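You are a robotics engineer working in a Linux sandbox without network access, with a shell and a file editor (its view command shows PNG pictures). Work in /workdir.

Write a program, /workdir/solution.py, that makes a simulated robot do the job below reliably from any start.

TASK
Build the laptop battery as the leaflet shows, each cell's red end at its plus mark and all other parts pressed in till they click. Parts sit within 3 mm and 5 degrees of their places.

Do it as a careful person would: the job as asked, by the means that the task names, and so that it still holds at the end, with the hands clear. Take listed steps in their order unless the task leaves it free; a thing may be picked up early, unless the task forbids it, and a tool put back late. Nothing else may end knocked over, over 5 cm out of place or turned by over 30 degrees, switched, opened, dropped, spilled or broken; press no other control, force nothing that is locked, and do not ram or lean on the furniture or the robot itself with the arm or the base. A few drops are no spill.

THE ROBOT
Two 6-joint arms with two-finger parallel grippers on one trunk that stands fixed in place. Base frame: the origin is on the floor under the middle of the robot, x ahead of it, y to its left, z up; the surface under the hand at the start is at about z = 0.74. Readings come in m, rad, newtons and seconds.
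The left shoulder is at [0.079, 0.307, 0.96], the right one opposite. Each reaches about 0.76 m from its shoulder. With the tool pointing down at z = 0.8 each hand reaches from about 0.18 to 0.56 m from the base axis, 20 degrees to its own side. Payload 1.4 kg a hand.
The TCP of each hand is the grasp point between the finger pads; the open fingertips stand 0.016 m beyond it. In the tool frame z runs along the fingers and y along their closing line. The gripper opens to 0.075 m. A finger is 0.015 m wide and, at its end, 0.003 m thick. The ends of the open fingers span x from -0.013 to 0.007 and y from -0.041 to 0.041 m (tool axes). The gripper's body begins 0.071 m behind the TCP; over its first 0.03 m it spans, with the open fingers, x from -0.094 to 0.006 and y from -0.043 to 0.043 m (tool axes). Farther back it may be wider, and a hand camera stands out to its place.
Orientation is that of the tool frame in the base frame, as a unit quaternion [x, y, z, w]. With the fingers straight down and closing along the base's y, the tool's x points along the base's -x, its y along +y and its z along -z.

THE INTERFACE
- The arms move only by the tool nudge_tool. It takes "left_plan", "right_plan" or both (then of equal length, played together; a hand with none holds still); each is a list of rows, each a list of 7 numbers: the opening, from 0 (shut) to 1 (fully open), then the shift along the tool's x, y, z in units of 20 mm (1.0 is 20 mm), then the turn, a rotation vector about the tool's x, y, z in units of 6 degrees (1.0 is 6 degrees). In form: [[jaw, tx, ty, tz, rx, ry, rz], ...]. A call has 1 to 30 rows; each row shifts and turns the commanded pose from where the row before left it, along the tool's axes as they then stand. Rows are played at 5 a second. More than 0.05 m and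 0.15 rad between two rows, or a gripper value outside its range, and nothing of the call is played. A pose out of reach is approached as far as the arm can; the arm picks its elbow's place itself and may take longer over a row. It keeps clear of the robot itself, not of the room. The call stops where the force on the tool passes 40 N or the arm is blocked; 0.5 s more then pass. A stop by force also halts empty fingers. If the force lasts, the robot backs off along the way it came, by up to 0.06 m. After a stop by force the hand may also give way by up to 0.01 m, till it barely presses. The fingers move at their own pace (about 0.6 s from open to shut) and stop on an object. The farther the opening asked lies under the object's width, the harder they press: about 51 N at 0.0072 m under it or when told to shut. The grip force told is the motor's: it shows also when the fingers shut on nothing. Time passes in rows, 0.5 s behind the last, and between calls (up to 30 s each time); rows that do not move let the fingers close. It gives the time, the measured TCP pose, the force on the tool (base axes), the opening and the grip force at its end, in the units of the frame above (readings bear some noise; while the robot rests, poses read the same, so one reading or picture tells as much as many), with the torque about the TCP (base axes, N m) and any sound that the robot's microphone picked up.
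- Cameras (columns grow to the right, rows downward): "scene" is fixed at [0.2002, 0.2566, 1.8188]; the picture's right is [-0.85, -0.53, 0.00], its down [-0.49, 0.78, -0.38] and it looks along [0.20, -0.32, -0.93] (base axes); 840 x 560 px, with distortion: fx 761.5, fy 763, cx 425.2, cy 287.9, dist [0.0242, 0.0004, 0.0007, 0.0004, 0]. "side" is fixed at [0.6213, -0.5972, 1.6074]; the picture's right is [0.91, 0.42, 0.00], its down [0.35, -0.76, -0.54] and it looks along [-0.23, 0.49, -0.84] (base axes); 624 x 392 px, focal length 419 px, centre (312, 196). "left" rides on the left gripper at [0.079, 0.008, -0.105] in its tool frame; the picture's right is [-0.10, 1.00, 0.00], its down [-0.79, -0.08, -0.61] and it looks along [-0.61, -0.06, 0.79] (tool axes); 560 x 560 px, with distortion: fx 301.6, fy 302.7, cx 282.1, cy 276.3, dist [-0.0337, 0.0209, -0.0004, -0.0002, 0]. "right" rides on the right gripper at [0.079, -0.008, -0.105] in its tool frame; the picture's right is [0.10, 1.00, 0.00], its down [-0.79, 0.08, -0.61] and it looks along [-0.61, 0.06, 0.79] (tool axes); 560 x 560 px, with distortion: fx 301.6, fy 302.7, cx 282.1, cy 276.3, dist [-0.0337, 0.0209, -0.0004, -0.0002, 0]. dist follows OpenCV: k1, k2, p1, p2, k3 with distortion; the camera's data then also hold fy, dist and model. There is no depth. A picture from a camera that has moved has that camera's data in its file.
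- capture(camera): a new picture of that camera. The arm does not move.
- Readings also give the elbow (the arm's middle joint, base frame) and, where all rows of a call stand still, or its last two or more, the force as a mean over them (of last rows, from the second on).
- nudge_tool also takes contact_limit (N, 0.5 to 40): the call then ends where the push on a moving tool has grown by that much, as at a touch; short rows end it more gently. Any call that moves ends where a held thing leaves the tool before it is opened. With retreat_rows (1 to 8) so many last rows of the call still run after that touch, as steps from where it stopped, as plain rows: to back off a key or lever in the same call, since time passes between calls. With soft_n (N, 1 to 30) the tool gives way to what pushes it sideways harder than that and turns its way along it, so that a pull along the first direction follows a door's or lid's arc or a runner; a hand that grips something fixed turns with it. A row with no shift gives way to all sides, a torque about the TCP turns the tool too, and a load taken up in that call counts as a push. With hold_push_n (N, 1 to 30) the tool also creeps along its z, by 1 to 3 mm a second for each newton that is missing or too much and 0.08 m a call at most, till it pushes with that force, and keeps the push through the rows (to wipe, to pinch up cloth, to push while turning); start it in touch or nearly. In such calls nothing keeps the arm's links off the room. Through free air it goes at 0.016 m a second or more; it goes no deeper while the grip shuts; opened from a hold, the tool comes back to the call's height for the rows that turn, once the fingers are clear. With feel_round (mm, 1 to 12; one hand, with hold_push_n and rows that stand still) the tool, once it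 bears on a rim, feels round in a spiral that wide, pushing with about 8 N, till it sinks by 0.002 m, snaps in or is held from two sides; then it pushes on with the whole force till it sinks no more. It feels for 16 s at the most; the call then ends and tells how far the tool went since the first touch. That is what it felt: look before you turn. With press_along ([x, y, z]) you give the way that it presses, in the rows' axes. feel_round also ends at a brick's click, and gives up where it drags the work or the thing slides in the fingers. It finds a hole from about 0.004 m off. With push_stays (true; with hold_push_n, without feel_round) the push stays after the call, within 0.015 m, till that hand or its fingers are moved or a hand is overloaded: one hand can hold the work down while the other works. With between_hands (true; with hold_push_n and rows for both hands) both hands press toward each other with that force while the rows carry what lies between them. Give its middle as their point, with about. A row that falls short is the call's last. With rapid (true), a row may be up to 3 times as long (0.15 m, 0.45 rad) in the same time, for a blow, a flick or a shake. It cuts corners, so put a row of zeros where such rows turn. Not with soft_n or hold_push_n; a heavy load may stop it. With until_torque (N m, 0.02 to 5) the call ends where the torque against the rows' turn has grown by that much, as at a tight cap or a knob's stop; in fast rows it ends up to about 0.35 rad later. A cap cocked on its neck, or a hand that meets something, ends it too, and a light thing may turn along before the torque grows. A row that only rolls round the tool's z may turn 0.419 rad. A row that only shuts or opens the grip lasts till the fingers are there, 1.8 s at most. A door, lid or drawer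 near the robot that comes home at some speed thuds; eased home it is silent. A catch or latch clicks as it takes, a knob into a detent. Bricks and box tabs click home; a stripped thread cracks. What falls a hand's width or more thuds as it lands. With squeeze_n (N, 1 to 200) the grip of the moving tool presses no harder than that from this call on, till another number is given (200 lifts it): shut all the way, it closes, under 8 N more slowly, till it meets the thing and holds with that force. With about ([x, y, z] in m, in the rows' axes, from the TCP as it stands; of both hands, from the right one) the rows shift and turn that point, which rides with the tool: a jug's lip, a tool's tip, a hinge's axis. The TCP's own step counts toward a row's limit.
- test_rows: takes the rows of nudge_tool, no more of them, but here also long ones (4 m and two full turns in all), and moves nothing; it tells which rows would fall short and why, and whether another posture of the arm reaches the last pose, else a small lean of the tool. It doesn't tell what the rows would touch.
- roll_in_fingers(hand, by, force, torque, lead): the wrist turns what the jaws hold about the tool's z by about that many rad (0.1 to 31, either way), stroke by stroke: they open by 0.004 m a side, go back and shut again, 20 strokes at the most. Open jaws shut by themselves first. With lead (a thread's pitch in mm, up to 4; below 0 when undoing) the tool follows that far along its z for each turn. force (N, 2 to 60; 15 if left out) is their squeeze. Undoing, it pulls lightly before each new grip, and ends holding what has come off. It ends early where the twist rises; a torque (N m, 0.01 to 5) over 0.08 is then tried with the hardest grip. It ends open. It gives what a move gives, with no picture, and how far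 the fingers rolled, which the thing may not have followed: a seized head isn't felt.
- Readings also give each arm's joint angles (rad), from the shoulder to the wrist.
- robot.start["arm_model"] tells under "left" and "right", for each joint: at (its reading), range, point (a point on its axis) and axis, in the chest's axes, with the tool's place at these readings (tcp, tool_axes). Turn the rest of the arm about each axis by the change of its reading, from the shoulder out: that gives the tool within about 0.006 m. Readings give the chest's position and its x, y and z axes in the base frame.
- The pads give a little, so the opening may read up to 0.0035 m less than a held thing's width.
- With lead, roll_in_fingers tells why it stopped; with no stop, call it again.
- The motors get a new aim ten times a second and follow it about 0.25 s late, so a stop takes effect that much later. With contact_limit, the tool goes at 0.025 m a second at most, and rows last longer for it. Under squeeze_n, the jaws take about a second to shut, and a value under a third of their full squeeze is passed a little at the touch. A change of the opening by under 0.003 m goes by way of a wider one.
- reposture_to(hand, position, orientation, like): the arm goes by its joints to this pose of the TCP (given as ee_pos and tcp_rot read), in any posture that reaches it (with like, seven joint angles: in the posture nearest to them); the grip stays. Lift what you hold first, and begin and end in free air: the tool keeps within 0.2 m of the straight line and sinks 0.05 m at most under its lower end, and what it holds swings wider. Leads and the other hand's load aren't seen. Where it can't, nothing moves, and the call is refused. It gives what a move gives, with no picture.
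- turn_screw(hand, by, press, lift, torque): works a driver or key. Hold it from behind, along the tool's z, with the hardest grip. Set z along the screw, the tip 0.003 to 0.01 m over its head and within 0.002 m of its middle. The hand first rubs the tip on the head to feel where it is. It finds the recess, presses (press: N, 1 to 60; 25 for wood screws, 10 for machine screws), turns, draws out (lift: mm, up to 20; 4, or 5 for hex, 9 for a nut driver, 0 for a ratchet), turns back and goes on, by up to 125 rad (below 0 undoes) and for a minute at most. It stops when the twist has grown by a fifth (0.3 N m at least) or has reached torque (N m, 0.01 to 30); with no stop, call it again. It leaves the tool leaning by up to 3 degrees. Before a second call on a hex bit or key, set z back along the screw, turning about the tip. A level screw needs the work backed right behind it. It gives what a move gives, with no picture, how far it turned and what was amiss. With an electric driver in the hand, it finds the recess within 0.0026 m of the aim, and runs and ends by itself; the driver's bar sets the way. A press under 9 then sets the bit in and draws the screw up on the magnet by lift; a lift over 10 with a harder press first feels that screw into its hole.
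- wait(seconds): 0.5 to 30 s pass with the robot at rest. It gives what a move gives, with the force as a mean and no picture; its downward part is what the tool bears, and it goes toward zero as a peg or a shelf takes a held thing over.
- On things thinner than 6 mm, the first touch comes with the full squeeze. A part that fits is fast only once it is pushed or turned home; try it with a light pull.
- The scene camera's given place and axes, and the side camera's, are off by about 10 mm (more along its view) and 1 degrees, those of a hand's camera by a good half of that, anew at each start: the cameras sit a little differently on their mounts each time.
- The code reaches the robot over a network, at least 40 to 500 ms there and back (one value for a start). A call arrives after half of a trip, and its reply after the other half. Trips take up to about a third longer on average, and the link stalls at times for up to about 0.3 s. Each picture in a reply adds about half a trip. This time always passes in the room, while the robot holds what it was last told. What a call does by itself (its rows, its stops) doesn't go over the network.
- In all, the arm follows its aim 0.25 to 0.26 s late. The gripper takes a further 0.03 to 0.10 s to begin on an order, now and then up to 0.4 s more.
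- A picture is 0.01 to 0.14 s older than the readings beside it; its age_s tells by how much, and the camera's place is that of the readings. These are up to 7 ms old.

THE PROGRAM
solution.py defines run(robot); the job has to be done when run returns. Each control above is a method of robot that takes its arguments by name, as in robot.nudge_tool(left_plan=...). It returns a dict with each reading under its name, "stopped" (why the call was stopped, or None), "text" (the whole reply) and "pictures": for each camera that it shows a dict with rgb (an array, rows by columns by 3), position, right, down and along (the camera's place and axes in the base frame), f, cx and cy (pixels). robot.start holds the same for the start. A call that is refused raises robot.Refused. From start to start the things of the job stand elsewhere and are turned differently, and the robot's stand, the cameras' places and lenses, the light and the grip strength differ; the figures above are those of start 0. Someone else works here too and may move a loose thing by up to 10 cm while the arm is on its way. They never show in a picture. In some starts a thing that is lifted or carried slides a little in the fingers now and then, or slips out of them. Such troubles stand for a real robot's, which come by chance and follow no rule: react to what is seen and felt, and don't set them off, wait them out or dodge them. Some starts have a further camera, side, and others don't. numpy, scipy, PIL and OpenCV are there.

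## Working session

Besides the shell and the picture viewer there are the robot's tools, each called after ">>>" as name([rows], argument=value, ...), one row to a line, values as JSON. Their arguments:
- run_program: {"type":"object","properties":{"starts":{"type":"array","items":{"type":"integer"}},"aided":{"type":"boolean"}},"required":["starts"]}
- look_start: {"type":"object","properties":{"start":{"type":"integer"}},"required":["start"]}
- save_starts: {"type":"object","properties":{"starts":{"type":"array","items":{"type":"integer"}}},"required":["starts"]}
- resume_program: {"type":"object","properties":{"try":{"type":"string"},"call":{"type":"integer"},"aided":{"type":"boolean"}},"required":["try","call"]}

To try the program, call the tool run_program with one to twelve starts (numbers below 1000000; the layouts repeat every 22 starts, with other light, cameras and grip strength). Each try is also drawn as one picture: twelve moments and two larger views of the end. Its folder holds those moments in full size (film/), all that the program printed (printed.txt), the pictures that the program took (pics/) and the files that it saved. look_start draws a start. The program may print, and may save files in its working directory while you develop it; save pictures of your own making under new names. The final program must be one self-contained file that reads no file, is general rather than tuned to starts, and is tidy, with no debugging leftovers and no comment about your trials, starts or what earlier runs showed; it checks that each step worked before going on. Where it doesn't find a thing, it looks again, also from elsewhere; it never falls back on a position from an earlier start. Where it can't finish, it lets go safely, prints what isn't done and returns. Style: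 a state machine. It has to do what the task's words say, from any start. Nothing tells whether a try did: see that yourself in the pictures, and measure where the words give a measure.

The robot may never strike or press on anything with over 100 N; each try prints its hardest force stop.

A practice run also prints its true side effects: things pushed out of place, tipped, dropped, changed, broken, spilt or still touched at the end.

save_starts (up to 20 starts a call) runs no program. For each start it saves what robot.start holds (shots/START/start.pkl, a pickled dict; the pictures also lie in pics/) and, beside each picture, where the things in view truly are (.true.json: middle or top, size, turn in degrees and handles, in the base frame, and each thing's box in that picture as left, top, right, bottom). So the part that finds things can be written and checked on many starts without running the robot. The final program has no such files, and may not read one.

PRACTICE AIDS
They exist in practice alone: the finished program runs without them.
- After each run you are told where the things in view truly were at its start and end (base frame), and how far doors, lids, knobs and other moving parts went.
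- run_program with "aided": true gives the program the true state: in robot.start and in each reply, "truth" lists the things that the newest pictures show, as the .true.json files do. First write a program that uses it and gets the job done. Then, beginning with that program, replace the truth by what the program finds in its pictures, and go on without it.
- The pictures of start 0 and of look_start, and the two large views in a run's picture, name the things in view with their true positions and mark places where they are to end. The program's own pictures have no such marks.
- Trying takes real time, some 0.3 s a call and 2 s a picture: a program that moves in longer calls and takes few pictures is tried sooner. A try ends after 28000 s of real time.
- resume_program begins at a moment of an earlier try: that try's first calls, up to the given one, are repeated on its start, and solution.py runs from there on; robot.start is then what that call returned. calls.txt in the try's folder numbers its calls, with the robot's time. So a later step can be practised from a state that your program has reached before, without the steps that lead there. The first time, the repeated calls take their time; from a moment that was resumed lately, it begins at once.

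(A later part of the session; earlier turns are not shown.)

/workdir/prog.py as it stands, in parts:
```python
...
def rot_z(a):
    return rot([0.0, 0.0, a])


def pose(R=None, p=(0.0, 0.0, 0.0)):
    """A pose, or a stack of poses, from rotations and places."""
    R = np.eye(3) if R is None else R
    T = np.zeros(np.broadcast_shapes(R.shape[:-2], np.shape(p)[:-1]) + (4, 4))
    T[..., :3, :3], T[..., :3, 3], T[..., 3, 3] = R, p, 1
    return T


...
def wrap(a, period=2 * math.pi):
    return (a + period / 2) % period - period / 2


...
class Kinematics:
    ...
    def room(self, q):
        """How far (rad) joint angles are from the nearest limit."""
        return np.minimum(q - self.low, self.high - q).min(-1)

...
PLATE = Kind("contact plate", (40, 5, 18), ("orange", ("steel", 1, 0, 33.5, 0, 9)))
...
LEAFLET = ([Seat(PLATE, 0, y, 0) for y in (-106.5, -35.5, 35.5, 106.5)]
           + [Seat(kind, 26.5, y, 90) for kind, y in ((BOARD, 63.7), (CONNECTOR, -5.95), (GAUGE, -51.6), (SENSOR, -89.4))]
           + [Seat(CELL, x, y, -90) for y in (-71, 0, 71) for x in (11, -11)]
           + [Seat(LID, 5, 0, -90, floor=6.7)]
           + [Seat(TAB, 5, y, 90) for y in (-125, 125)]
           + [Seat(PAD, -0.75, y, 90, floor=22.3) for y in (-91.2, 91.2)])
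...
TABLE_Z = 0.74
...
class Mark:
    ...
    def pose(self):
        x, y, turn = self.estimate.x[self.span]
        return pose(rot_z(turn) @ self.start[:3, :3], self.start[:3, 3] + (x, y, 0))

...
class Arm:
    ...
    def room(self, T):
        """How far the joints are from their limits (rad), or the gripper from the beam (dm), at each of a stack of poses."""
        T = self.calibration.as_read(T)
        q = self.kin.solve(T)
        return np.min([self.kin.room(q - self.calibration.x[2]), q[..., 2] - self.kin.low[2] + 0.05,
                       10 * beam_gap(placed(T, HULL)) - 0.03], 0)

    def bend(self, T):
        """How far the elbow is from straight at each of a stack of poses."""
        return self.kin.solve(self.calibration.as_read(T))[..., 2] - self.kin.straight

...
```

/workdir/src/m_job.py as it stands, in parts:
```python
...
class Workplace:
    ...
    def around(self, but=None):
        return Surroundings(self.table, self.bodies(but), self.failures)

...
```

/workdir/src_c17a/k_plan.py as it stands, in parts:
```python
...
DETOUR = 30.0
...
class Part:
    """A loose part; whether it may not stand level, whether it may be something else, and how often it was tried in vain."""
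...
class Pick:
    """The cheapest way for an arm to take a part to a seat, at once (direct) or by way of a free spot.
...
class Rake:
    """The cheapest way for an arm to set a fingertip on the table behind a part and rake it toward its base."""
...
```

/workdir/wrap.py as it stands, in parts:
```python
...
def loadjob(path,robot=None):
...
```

View /workdir/v/ends.png

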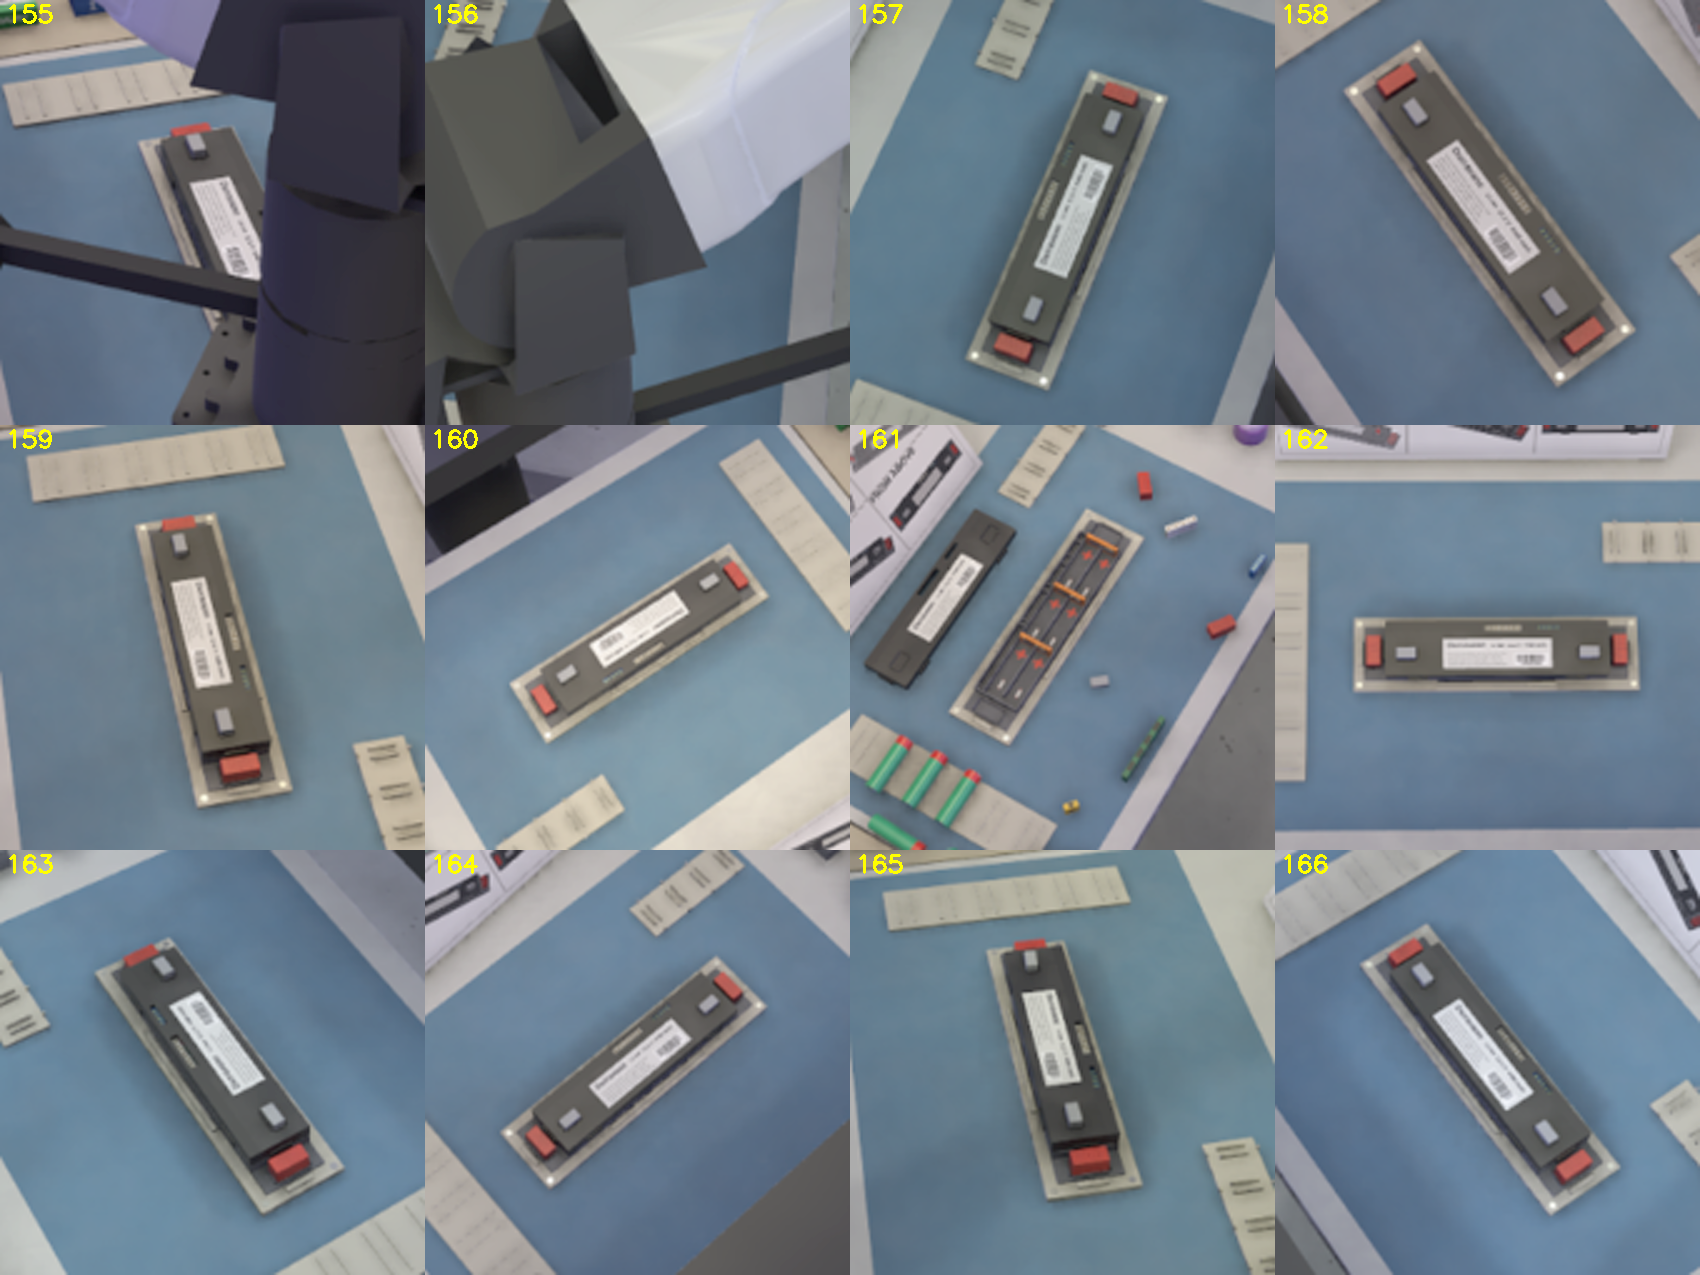

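View /workdir/v/seq.png

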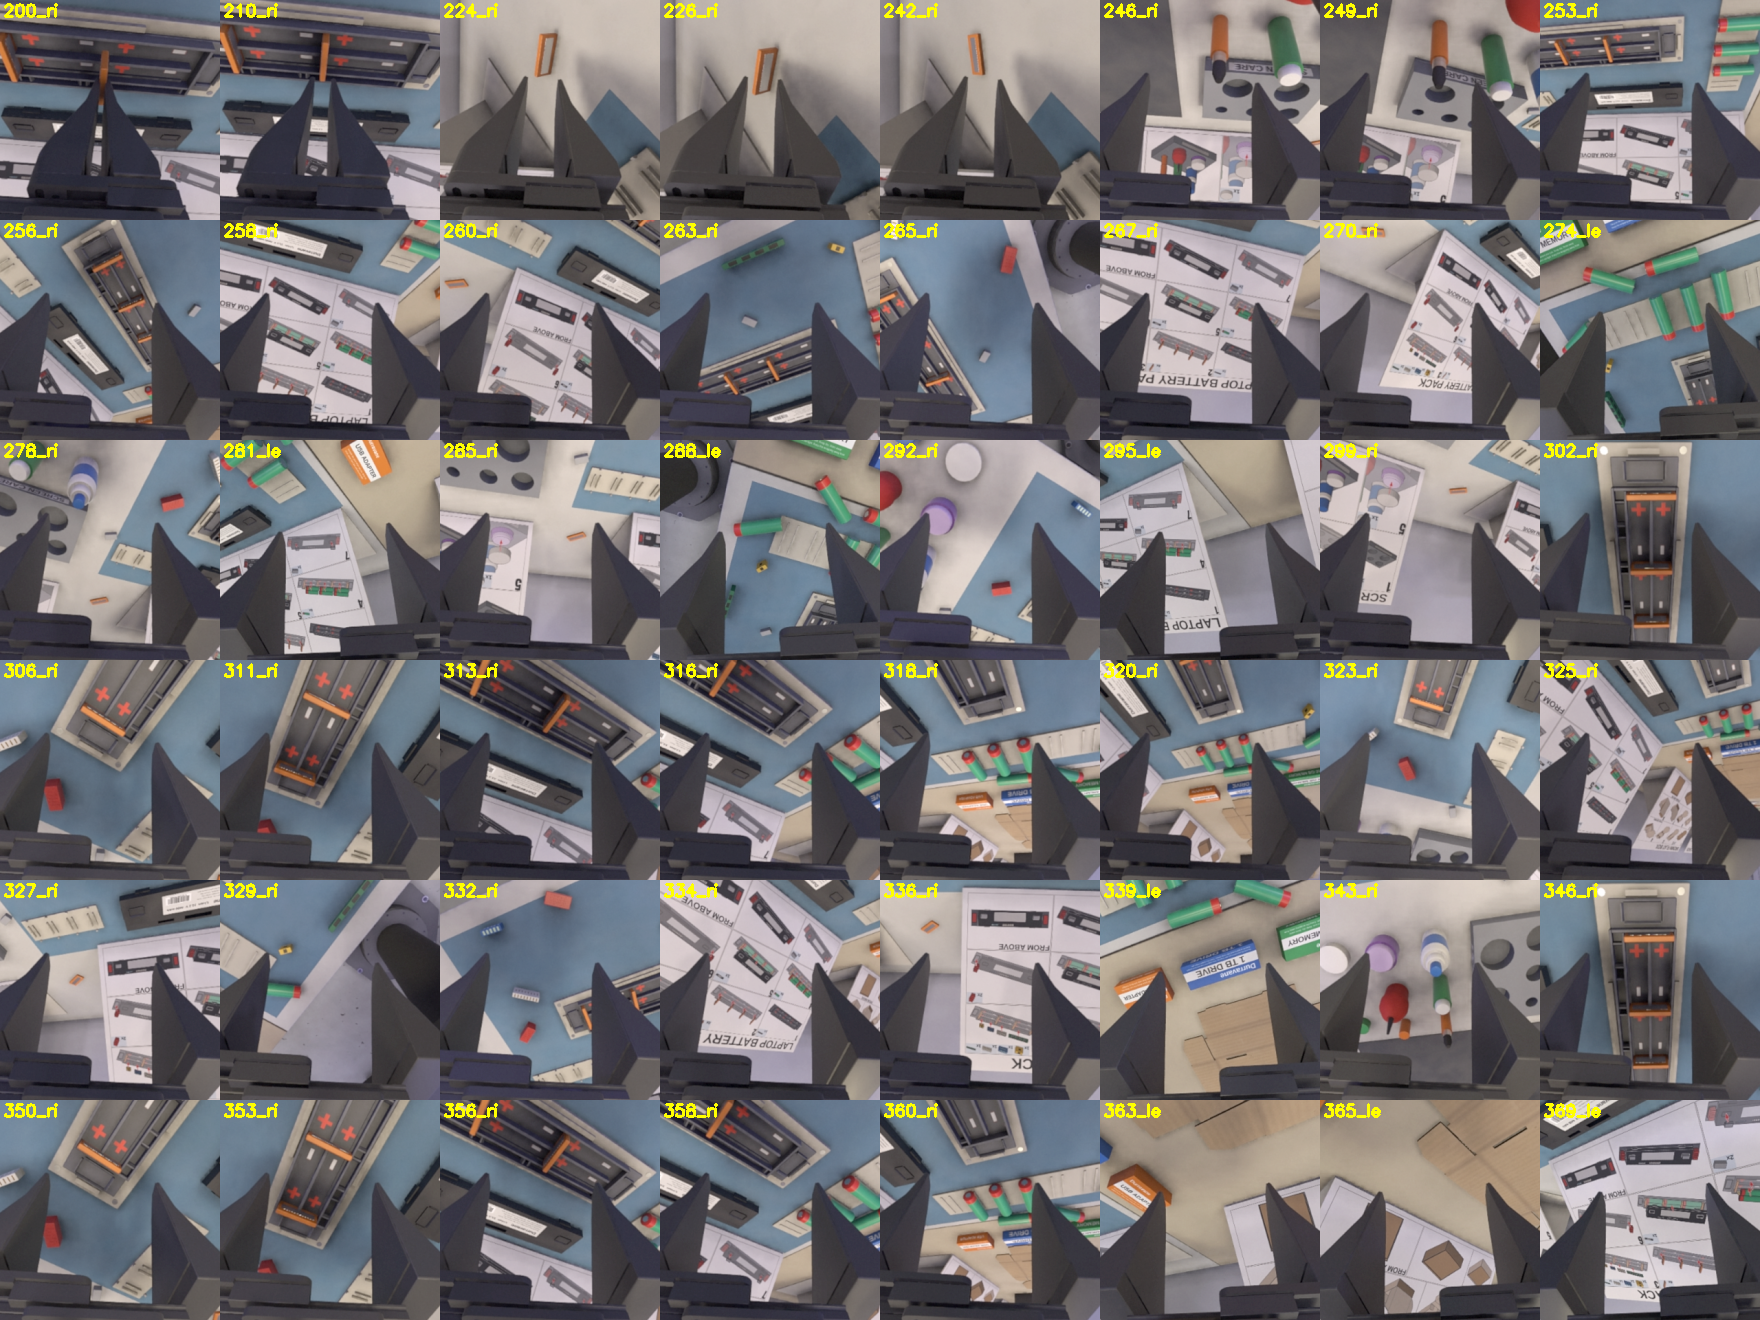

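```bash
cd /workdir; cat > t71.py <<'E'
exec(open('/workdir/wrap.py').read())
f=sorted(glob.glob('runs/059_start139/j/*_choose.pkl'))[0]
J=loadjob(f); A=J.arms[1]
print('base',A.kin.base, 'tray',J.tray.pose[:3,3])
J.loose=[]; ar=J.around()
for name,T in (('stand',pose(rot_z(np.radians(15)),(0.765,-0.336,TABLE_Z+0.009))),('lying',pose(rot_z(np.radians(-139))@PLATE.rests[1],(0.785,-0.322,TABLE_Z+0.0025)))):
    p=Part(PLATE,T); pk=Pick(A,p,LEAFLET[3],J.tray.pose,ar,300.); rk=Rake(A,p,ar)
    print(name,'pick',pk.cost,'rake',rk.cost, 'bend',A.bend(T@rk.grip),'room',A.room(T@rk.grip))
    if pk.cost<300: G=T@pk.grip; print(' bend',A.bend(G),'room',A.room(G),'open',pk.opening,'tilt',np.degrees(np.arccos(-G[2,2])),pk.blind,np.round(G[:3,:3],2))
print(DETOUR)
E
python t71.py; sed -n '/^def reach_cost/,/^def seating/p' src/k_plan.py; sed -n '/^class Grips/,/^class Pick/p' src/k_plan.py | head -70; sed -n 205,232p runs/063_start161/calls.txt | tr '\n' ';'; cat runs/063_start161/pics/22[46]_right.json runs/063_start161/pics/242_right.json | tr -d ' \n' | cut -c1-900
```

```text
def reach_cost(arm, poses, others):
    """The cost of working between two poses: joints near their limits, the beam in the way or the view, a straight elbow."""
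    room = np.minimum(arm.room(poses), arm.room(others))
    bend = np.minimum(arm.bend(poses), arm.bend(others))
    cost = 60 * np.maximum(0.2 - room, 0) + 8 * np.maximum(0.9 - bend, 0) + 110 * np.clip(0.6 - bend, 0, 0.3) + sight_cost(poses)
    return np.where(room > 0.03, cost, np.inf)


def table_cost(heights):
    """The cost of sets of points (the last axis) on the gripper's body coming near the table."""
    lowest = heights.min(-1) - TABLE_Z
    return np.maximum(0.012 - lowest, 0) * 500 + np.maximum(0.003 - lowest, 0) * 15000


class Surroundings:
    """What the hand may run into: the table's maps, posed shapes, and whatever made it fail at some poses before."""

    def __init__(self, table, bodies, failures):
        self.table, self.bodies, self.failures = table, bodies, failures

    def crowding(self, P, margin, radius=0.0):
        """The cost of sets of balls (the last axis but one) coming within the margin of the bodies."""
        cost, low, high = np.zeros(P.shape[:-2]), P.reshape(-1, 3).min(0), P.reshape(-1, 3).max(0)
        near = P[..., 2] < TABLE_Z + 0.04 + margin + radius
        for shape, T in self.bodies:
            corners = apply(T, shape.corners)
            if (corners.max(0) > low - margin - radius).all() and (corners.min(0) < high + margin + radius).all():
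                away = np.full(near.shape, np.inf)
                away[near] = shape.distance(apply(inv(T), P[near])) - radius
                away = away.min(-1)
                cost += 8 * np.clip(1 - away / margin, 0, 1) + 12 * np.clip(-away / MM, 0, 5)
        return cost

    def cost(self, poses, points, margin):
        """The cost of the hand, with these further points, standing at each of the poses."""
        fingers, body = placed(poses, points), placed(poses, BULK)
        P = np.concatenate([fingers, body], -2)
        near_beam = np.maximum(0.02 - beam_gap(fingers), 0)
        height, cost = P[..., 2] - TABLE_Z, 400 * near_beam + 20000 * np.maximum(near_beam - 0.014, 0)
        cost += table_cost(body[..., 2] - self.table.RACK * self.table.at(self.table.racks, body))
        for heights, costs in ((self.table.heights, (0, 20, 100)), (self.table.near_heights, (0, 6, 15))):
            top = self.table.at(heights, P)
            cost += np.interp(np.where(top > 0, top + 0.005 - height, 0).max(-1), (0, 0.02, 0.05), costs)
        for T in self.failures:
            cost += 12 * np.exp(-((poses - T) ** 2 / [0.3, 0.3, 0.3, 0.08 ** 2]).sum((-1, -2)))
        return cost + self.crowding(fingers, margin) + self.crowding(body, 3 * MM, 7 * MM)


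class Part:
    """A loose part; whether it may not stand level, whether it may be something else, and how often it was tried in vain."""

    def __init__(self, kind, T, askew=False, doubtful=False):
        self.kind, self.pose, self.askew, self.doubtful, self.snags = kind, T, askew, doubtful, 0


class Grips:
    """The ways to grip a part: the tool's pose in the part's frame before (pick) and after (hold) the fingers shut.

    Some serve to stand a toppled part up (stands), a long one by passing it to the other hand; by the others it can
    only be moved as it lies. Those that lean far scoop up a thin part at the end of the arm's reach."""

    PITCHES, SCOOPS = np.r_[np.arange(-54, 55, 6), -51, 51], (-51, -46, -41, 41, 46, 51)

    def __init__(self, kind, P):
        P = pose(levelled(P[:3, :3]), P[:3, 3]) if abs(P[2, :3]).max() < math.cos(12 * DEGREE) else P
        rows, upright, height = [], P[2, 2] > 0.8, kind.size[abs(P[2, :3]).argmax()]
        level = np.argsort(abs(P[2, :3]))[:2]
        for axis, run in zip(level, kind.size[level[::-1]]):
            if kind.size[axis] < WIDEST:
                skews = np.array([0, -5, 5, -10, 10, -18, 18, -25, 25][:9 if run > kind.size[axis] else 3])
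                alongs = np.array([0, -0.5, 0.5, -1, 1]) * (run / 2 - 0.012) if run > 0.035 else [0] if upright else [-run / 6, run / 6]
                rows.append(np.stack(choices([axis], [run], (0, 180), self.PITCHES, alongs, skews, (0, -5, 5), (12, 6)), 1))
                if upright and kind.size[axis] < 0.008:
                    rows.append(np.stack(choices([axis], [run], (0, 180), self.PITCHES[3:16], alongs[:3], skews[:5], self.SCOOPS, [14]), 1))
        axis, run, flip, pitch, along, skew, lean, slack = np.vstack(rows).T
        self.axis = axis = axis.astype(int)
        self.width = kind.size[axis]
        self.opening = np.minimum(self.width / np.cos(skew * DEGREE) + 0.025 * abs(np.tan(skew * DEGREE)) + slack * MM, FULL_OPENING)
        heading = np.degrees(np.arctan2(P[1, axis], P[0, axis])) - 90 + flip
        scoop = abs(lean) > 5
        self.fit_to_seat = upright & ~scoop & (axis == 1) & (abs(pitch) <= 30) & (abs(skew) <= 10) & (abs(along) < 0.06)
        raised, lying = P[2, 3] - height / 2 > TABLE_Z + 7 * MM, abs(P[2, 2]) < 0.8
        lift = np.maximum(kind.lift, height / 3 * ((abs(pitch) > 45) | raised))
        lift = np.minimum(lift, np.select([self.fit_to_seat | raised & ~lying, scoop, lying & (height < 0.01), abs(pitch) > 45],
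                                          [1, -1.5 * MM, 0.5 * MM, 0.45 * height], height / 4))
        middle = P[:3, 3] + along[:, None] * P[:3, level.sum() - axis].T

        def tool(skew, lean):
            R = pointing(heading + skew, pitch, lean)
            lowest = placed(pose(R), finger_points(self.opening)[:, :16])[..., 2].min(1)
            place = middle - R @ [1 * MM, 0, 13 * MM]
            place[:, 2] = middle[:, 2] - height / 2 + lift - lowest
            return inv(P) @ pose(R, place)

        self.pick, self.hold = tool(skew, lean), tool(0 * skew, 0 * lean)
        self.cost = (0.25 * abs(pitch) + 0.02 * np.maximum(abs(pitch) - 30, 0) ** 2 + abs(skew) * (0.3 + 6 * run)
                     + 0.8 * abs(lean) + 55 * scoop + 40 * abs(along) / run
                     + 1.2 * np.maximum(12 - (self.opening - self.width) / MM, 0) + 5 * (axis != 1))
        self.rests, self.stands = np.tile(levelled(P[:3, :3]), (len(axis), 1, 1)), np.full(len(axis), upright)
        too_long = lying and not kind.directed and kind.size[kind.long] > WIDEST
        self.passing = too_long & (abs(pitch) < 20) & (abs(along) > 0.02)
        if too_long:
            self.stands = self.passing
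            self.cost += 2 * DETOUR * ~self.stands
        elif not upright:
            self.add_turning(kind, kind.rests[1:] if P[2, 2] < -0.8 else kind.rests[:1])

    def add_turning(self, kind, rests):
        """Find the grips by which the part can be put down in one of these ways, and add what that costs."""
        least = np.full(len(self.cost), DETOUR)
        for rest in rests:
            poses = shifted(pose(rest) @ self.hold, UP * (TABLE_Z + abs(rest[2]) @ kind.size / 2))
            tips = placed(poses, finger_points(self.width)[:, :16])[..., 2].min(1) - TABLE_Z
            cost = table_cost(placed(poses, BULK)[..., 2]) + 5000 * np.maximum(MM - tips, 0)
            better = (self.axis == kind.long) & (cost < least)
            self.rests[better], self.stands[better], least[better] = rest, True, cost[better]
        self.cost += np.where(self.stands, least, 2 * DETOUR)


def seating_costs(arm, seat, tray, holds, around=None):
class Grips:
    """The ways to grip a part: the tool's pose in the part's frame before (pick) and after (hold) the fingers shut.

    Some serve to stand a toppled part up (stands), a long one by passing it to the other hand; by the others it can
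    only be moved as it lies. Those that lean far scoop up a thin part at the end of the arm's reach."""

    PITCHES, SCOOPS = np.r_[np.arange(-54, 55, 6), -51, 51], (-51, -46, -41, 41, 46, 51)

    def __init__(self, kind, P):
        P = pose(levelled(P[:3, :3]), P[:3, 3]) if abs(P[2, :3]).max() < math.cos(12 * DEGREE) else P
        rows, upright, height = [], P[2, 2] > 0.8, kind.size[abs(P[2, :3]).argmax()]
        level = np.argsort(abs(P[2, :3]))[:2]
        for axis, run in zip(level, kind.size[level[::-1]]):
            if kind.size[axis] < WIDEST:
                skews = np.array([0, -5, 5, -10, 10, -18, 18, -25, 25][:9 if run > kind.size[axis] else 3])
                alongs = np.array([0, -0.5, 0.5, -1, 1]) * (run / 2 - 0.012) if run > 0.035 else [0] if upright else [-run / 6, run / 6]
                rows.append(np.stack(choices([axis], [run], (0, 180), self.PITCHES, alongs, skews, (0, -5, 5), (12, 6)), 1))
                if upright and kind.size[axis] < 0.008:
                    rows.append(np.stack(choices([axis], [run], (0, 180), self.PITCHES[3:16], alongs[:3], skews[:5], self.SCOOPS, [14]), 1))
        axis, run, flip, pitch, along, skew, lean, slack = np.vstack(rows).T
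        self.axis = axis = axis.astype(int)
        self.width = kind.size[axis]
        self.opening = np.minimum(self.width / np.cos(skew * DEGREE) + 0.025 * abs(np.tan(skew * DEGREE)) + slack * MM, FULL_OPENING)
        heading = np.degrees(np.arctan2(P[1, axis], P[0, axis])) - 90 + flip
        scoop = abs(lean) > 5
        self.fit_to_seat = upright & ~scoop & (axis == 1) & (abs(pitch) <= 30) & (abs(skew) <= 10) & (abs(along) < 0.06)
        raised, lying = P[2, 3] - height / 2 > TABLE_Z + 7 * MM, abs(P[2, 2]) < 0.8
        lift = np.maximum(kind.lift, height / 3 * ((abs(pitch) > 45) | raised))
        lift = np.minimum(lift, np.select([self.fit_to_seat | raised & ~lying, scoop, lying & (height < 0.01), abs(pitch) > 45],
                                          [1, -1.5 * MM, 0.5 * MM, 0.45 * height], height / 4))
        middle = P[:3, 3] + along[:, None] * P[:3, level.sum() - axis].T

        def tool(skew, lean):
            R = pointing(heading + skew, pitch, lean)
            lowest = placed(pose(R), finger_points(self.opening)[:, :16])[..., 2].min(1)
            place = middle - R @ [1 * MM, 0, 13 * MM]
            place[:, 2] = middle[:, 2] - height / 2 + lift - lowest
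            return inv(P) @ pose(R, place)

        self.pick, self.hold = tool(skew, lean), tool(0 * skew, 0 * lean)
        self.cost = (0.25 * abs(pitch) + 0.02 * np.maximum(abs(pitch) - 30, 0) ** 2 + abs(skew) * (0.3 + 6 * run)
                     + 0.8 * abs(lean) + 55 * scoop + 40 * abs(along) / run
                     + 1.2 * np.maximum(12 - (self.opening - self.width) / MM, 0) + 5 * (axis != 1))
        self.rests, self.stands = np.tile(levelled(P[:3, :3]), (len(axis), 1, 1)), np.full(len(axis), upright)
        too_long = lying and not kind.directed and kind.size[kind.long] > WIDEST
        self.passing = too_long & (abs(pitch) < 20) & (abs(along) > 0.02)
        if too_long:
            self.stands = self.passing
            self.cost += 2 * DETOUR * ~self.stands
        elif not upright:
            self.add_turning(kind, kind.rests[1:] if P[2, 2] < -0.8 else kind.rests[:1])

    def add_turning(self, kind, rests):
        """Find the grips by which the part can be put down in one of these ways, and add what that costs."""
        least = np.full(len(self.cost), DETOUR)
        for rest in rests:
            poses = shifted(pose(rest) @ self.hold, UP * (TABLE_Z + abs(rest[2]) @ kind.size / 2))
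            tips = placed(poses, finger_points(self.width)[:, :16])[..., 2].min(1) - TABLE_Z
            cost = table_cost(placed(poses, BULK)[..., 2]) + 5000 * np.maximum(MM - tips, 0)
            better = (self.axis == kind.long) & (cost < least)
            self.rests[better], self.stands[better], least[better] = rest, True, cost[better]
        self.cost += np.where(self.stands, least, 2 * DETOUR)


def seating_costs(arm, seat, tray, holds, around=None):
    """For each hold and each way into the seat, what it costs; with around, the neighbours count too."""
    kind = seat.kind
    poses = shifted(tray @ seat.ways @ holds[:, None], UP * kind.drop)
    cost = seat.costs + reach_cost(arm, poses, shifted(poses, UP * (kind.rim + 0.02)))
    cost += 10 * np.maximum(0.9 - arm.bend(poses), 0) + 0.3 * np.degrees(np.arccos(np.clip(-holds[:, None, 2, 2], -1, 1)))
205 327.6 s nudge_tool;206 330.1 s nudge_tool;207 332.1 s nudge_tool;208 333.5 s nudge_tool;209 335.1 s nudge_tool;210 335.2 s capture;211 339.6 s nudge_tool;212 344.4 s nudge_tool;213 346.6 s nudge_tool;214 346.7 s capture;215 348.8 s nudge_tool;216 348.9 s capture;217 357.3 s nudge_tool;218 363.9 s nudge_tool;219 365.9 s nudge_tool;220 366.0 s capture;221 370.6 s nudge_tool;222 370.7 s capture;223 379.3 s nudge_tool;224 379.4 s capture;225 388.9 s nudge_tool;226 389.0 s capture;227 399.2 s nudge_tool;228 399.3 s capture;229 409.7 s nudge_tool;230 409.8 s capture;231 419.7 s nudge_tool;232 419.8 s capture;{"position":[0.6703,-0.4358,0.8583],"right":[-0.6083,-0.2997,-0.735],"down":[-0.6919,0.6541,0.3059],"along":[0.389,0.6945,-0.6051],"f":301.6,"cx":282.1,"cy":276.3,"fy":302.7,"dist":[-0.0337,0.0209,-0.0004,-0.0002,0],"model":"radial","age_s":0.126}{"position":[0.6932,-0.4322,0.8414],"right":[-0.6002,-0.3063,-0.7389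],"down":[-0.7045,0.6397,0.3072],"along":[0.3785,0.705,-0.5997],"f":301.6,"cx":282.1,"cy":276.3,"fy":302.7,"dist":[-0.0337,0.0209,-0.0004,-0.0002,0],"model":"radial","age_s":0.122}{"position":[0.6743,-0.4369,0.8564],"right":[-0.61,-0.2966,-0.7349],"down":[-0.694,0.6476,0.3147],"along":[0.3826,0.7019,-0.6007],"f":301.6,"cx":282.1,"cy":276.3,"fy":302.7,"dist":[-0.0337,0.0209,-0.0004,-0.0002,0],"model":"radial","age_s":0.112}Traceback (most recent call last):
  File "/workdir/t71.py", line 3, in <module>
    J=loadjob(f); A=J.arms[1]
  File "<string>", line 14, in loadjob
AttributeError: Can't get attribute 'Refused' on <module '__main__' from '/workdir/t71.py'>
```

```bash
cd /workdir; sed -i '2i class Refused(Exception): pass' t71.py; python t71.py; sed -n 192,210p runs/063_start161/calls.txt | tr '\n' ';'
```

```text
base [ 0.0598 -0.2999  0.9191] tray [ 0.4909 -0.1163  0.7494]
stand pick 300.0 rake 173.81703247352576 bend 0.3953355606103717 room 0.20056467256694582
lying pick 300.0 rake inf bend 0.0 room -0.19477088804342582
30.0
192 312.1 s nudge_tool;193 312.2 s capture;194 314.5 s nudge_tool;195 314.6 s capture;196 315.8 s nudge_tool;197 316.8 s nudge_tool;198 319.4 s nudge_tool;199 320.4 s nudge_tool;200 321.4 s nudge_tool;201 322.4 s nudge_tool;202 323.4 s nudge_tool;203 325.4 s nudge_tool;204 326.4 s nudge_tool;205 327.6 s nudge_tool;206 330.1 s nudge_tool;207 332.1 s nudge_tool;208 333.5 s nudge_tool;209 335.1 s nudge_tool;210 335.2 s capture;
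```

```bash
cd /workdir; python - <<'E'
import glob,os,cv2,numpy as np
rows=[]
for s in (155,156):
    fs=sorted(glob.glob('runs/063_start%d/pics/*.png'%s),key=lambda f:int(os.path.basename(f).split('_')[0]))
    pick=[fs[k] for k in (-15,-9,-7,-1)]
    ims=[]
    for f in pick:
        im=cv2.resize(cv2.imread(f),(420,420),interpolation=cv2.INTER_AREA); cv2.putText(im,'%d %s'%(s,os.path.basename(f)[:-4]),(4,18),0,0.6,(0,255,255),2); ims.append(im)
    rows.append(np.hstack(ims))
cv2.imwrite('v/two.png',np.vstack(rows))
E
ls runs/063_start156/film; cmp solution.py final_063.py && cmp solution.py runs/063_start166/solution.py && echo identical; head -30 solution.py; grep -n "#" solution.py | grep -v -- "-----" | head; grep -n -i "start [0-9]\|trial\|run 0\|debug\|TODO" solution.py
```

```text
00_0s.png
01_52s.png
02_94s.png
03_182s.png
04_255s.png
05_393s.png
06_545s.png
07_805s.png
08_939s.png
09_1159s.png
10_1358s.png
11_1659s.png
identical
"""Builds the laptop battery of the leaflet, part by part, as a state machine (see Job at the end).

The arms first learn their own faults by looking at the tray from many postures. Each part is then found with a hand
camera by matching a drawn model of it, gripped, measured in the fingers, let into its seat and pressed till it is heard
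to click.
"""
import copy
import math

import cv2
import numpy as np
from scipy.spatial.transform import Rotation

MM = 0.001
DEGREE = math.pi / 180
UP = np.array([0.0, 0.0, 1.0])


# ---------------------------------------------------------------- geometry

def unit(v):
    v = np.asarray(v, float)
    return v / np.linalg.norm(v, axis=-1, keepdims=True)


def rot(vec):
    return cv2.Rodrigues(np.asarray(vec, float).reshape(3, 1))[0]


def rotvec(R):
```

View /workdir/v/two.png

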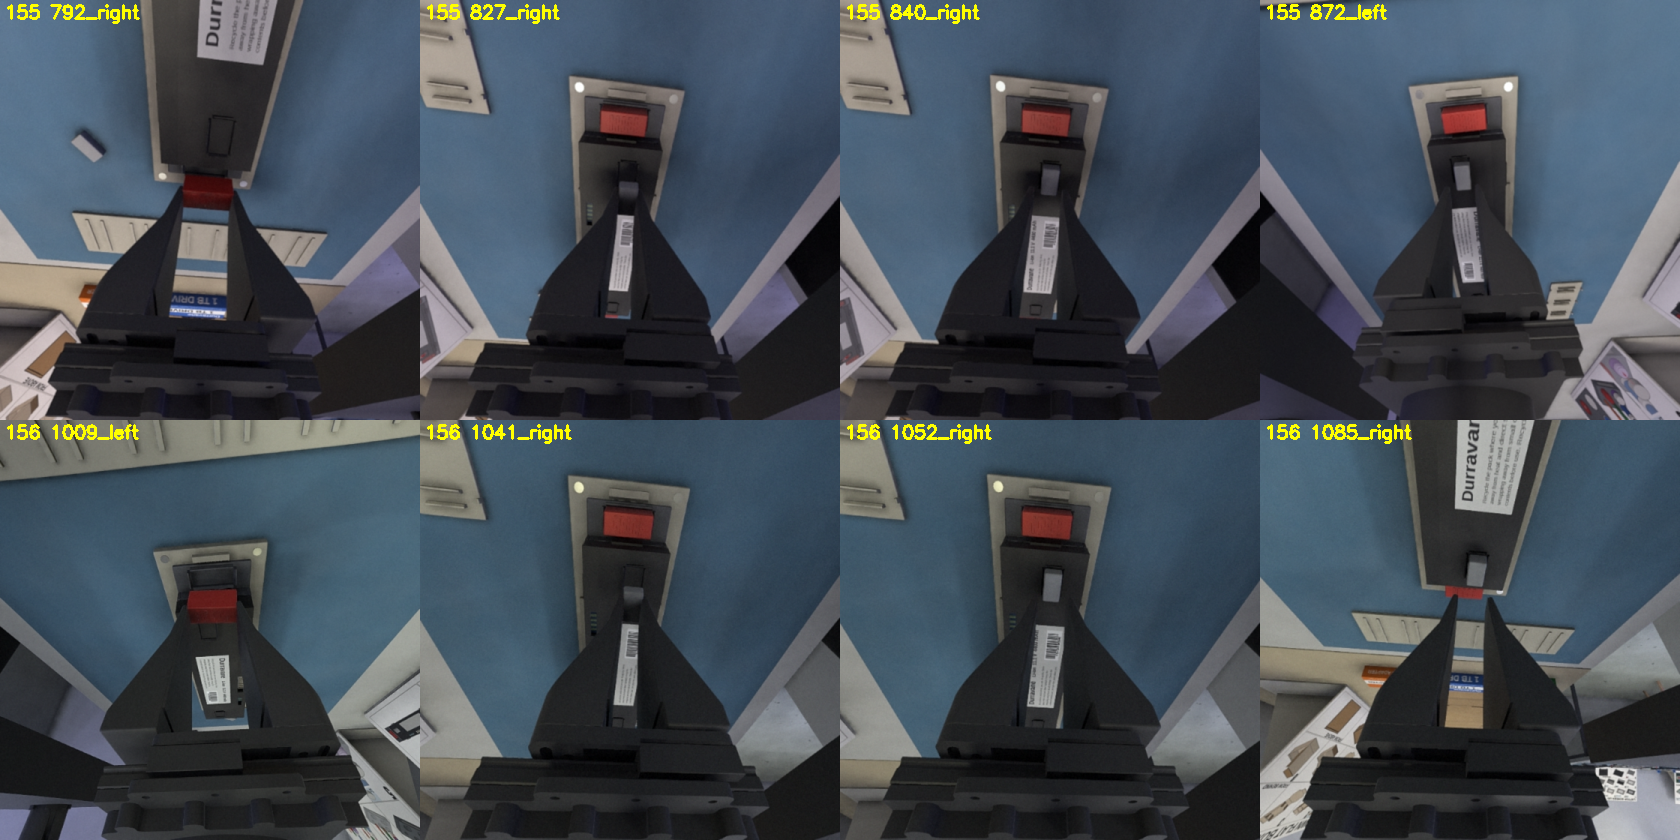

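View /workdir/runs/063_start156/film.png

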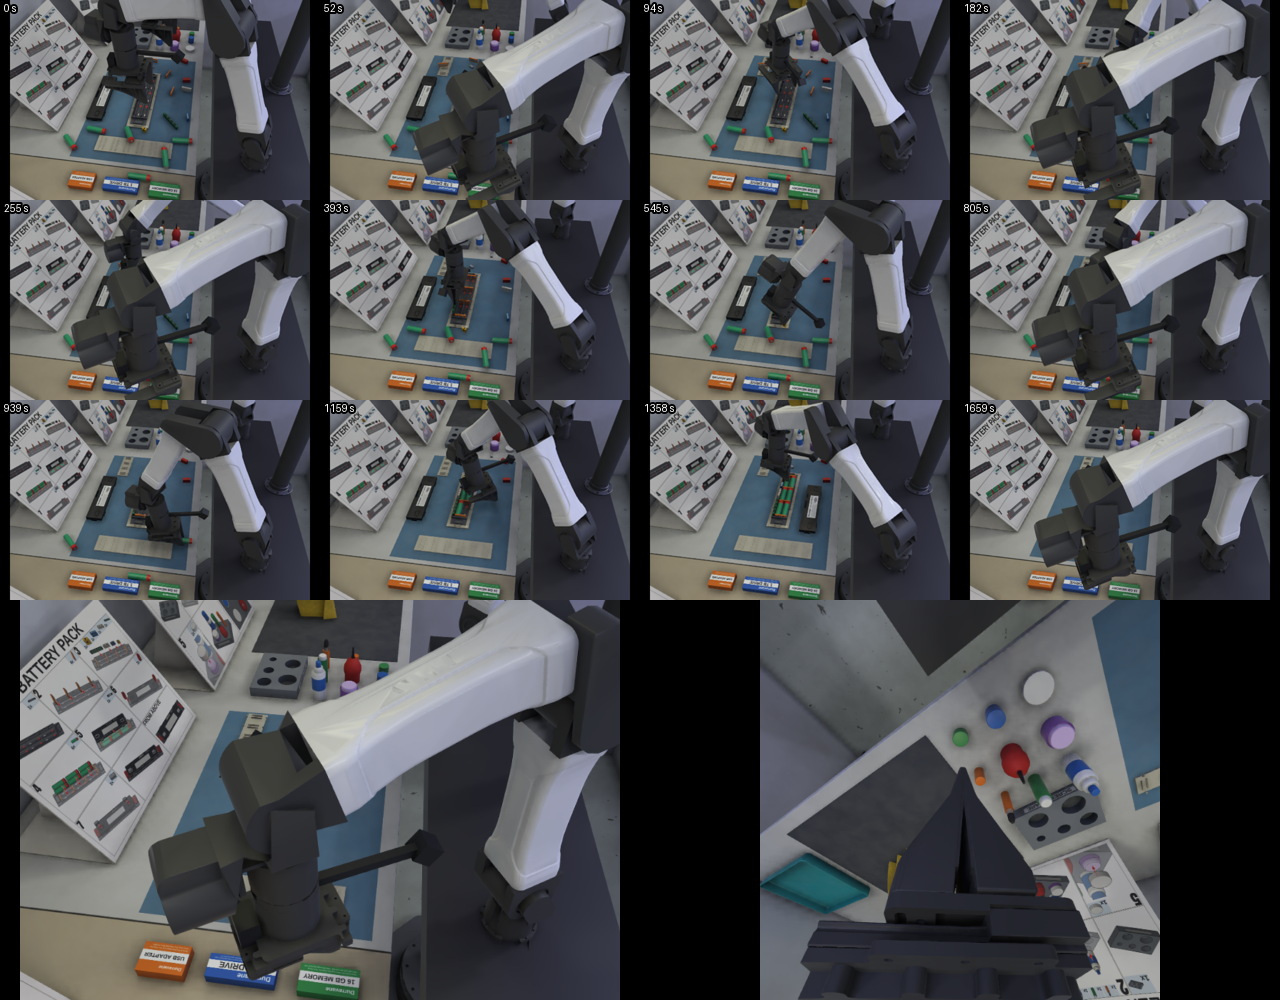

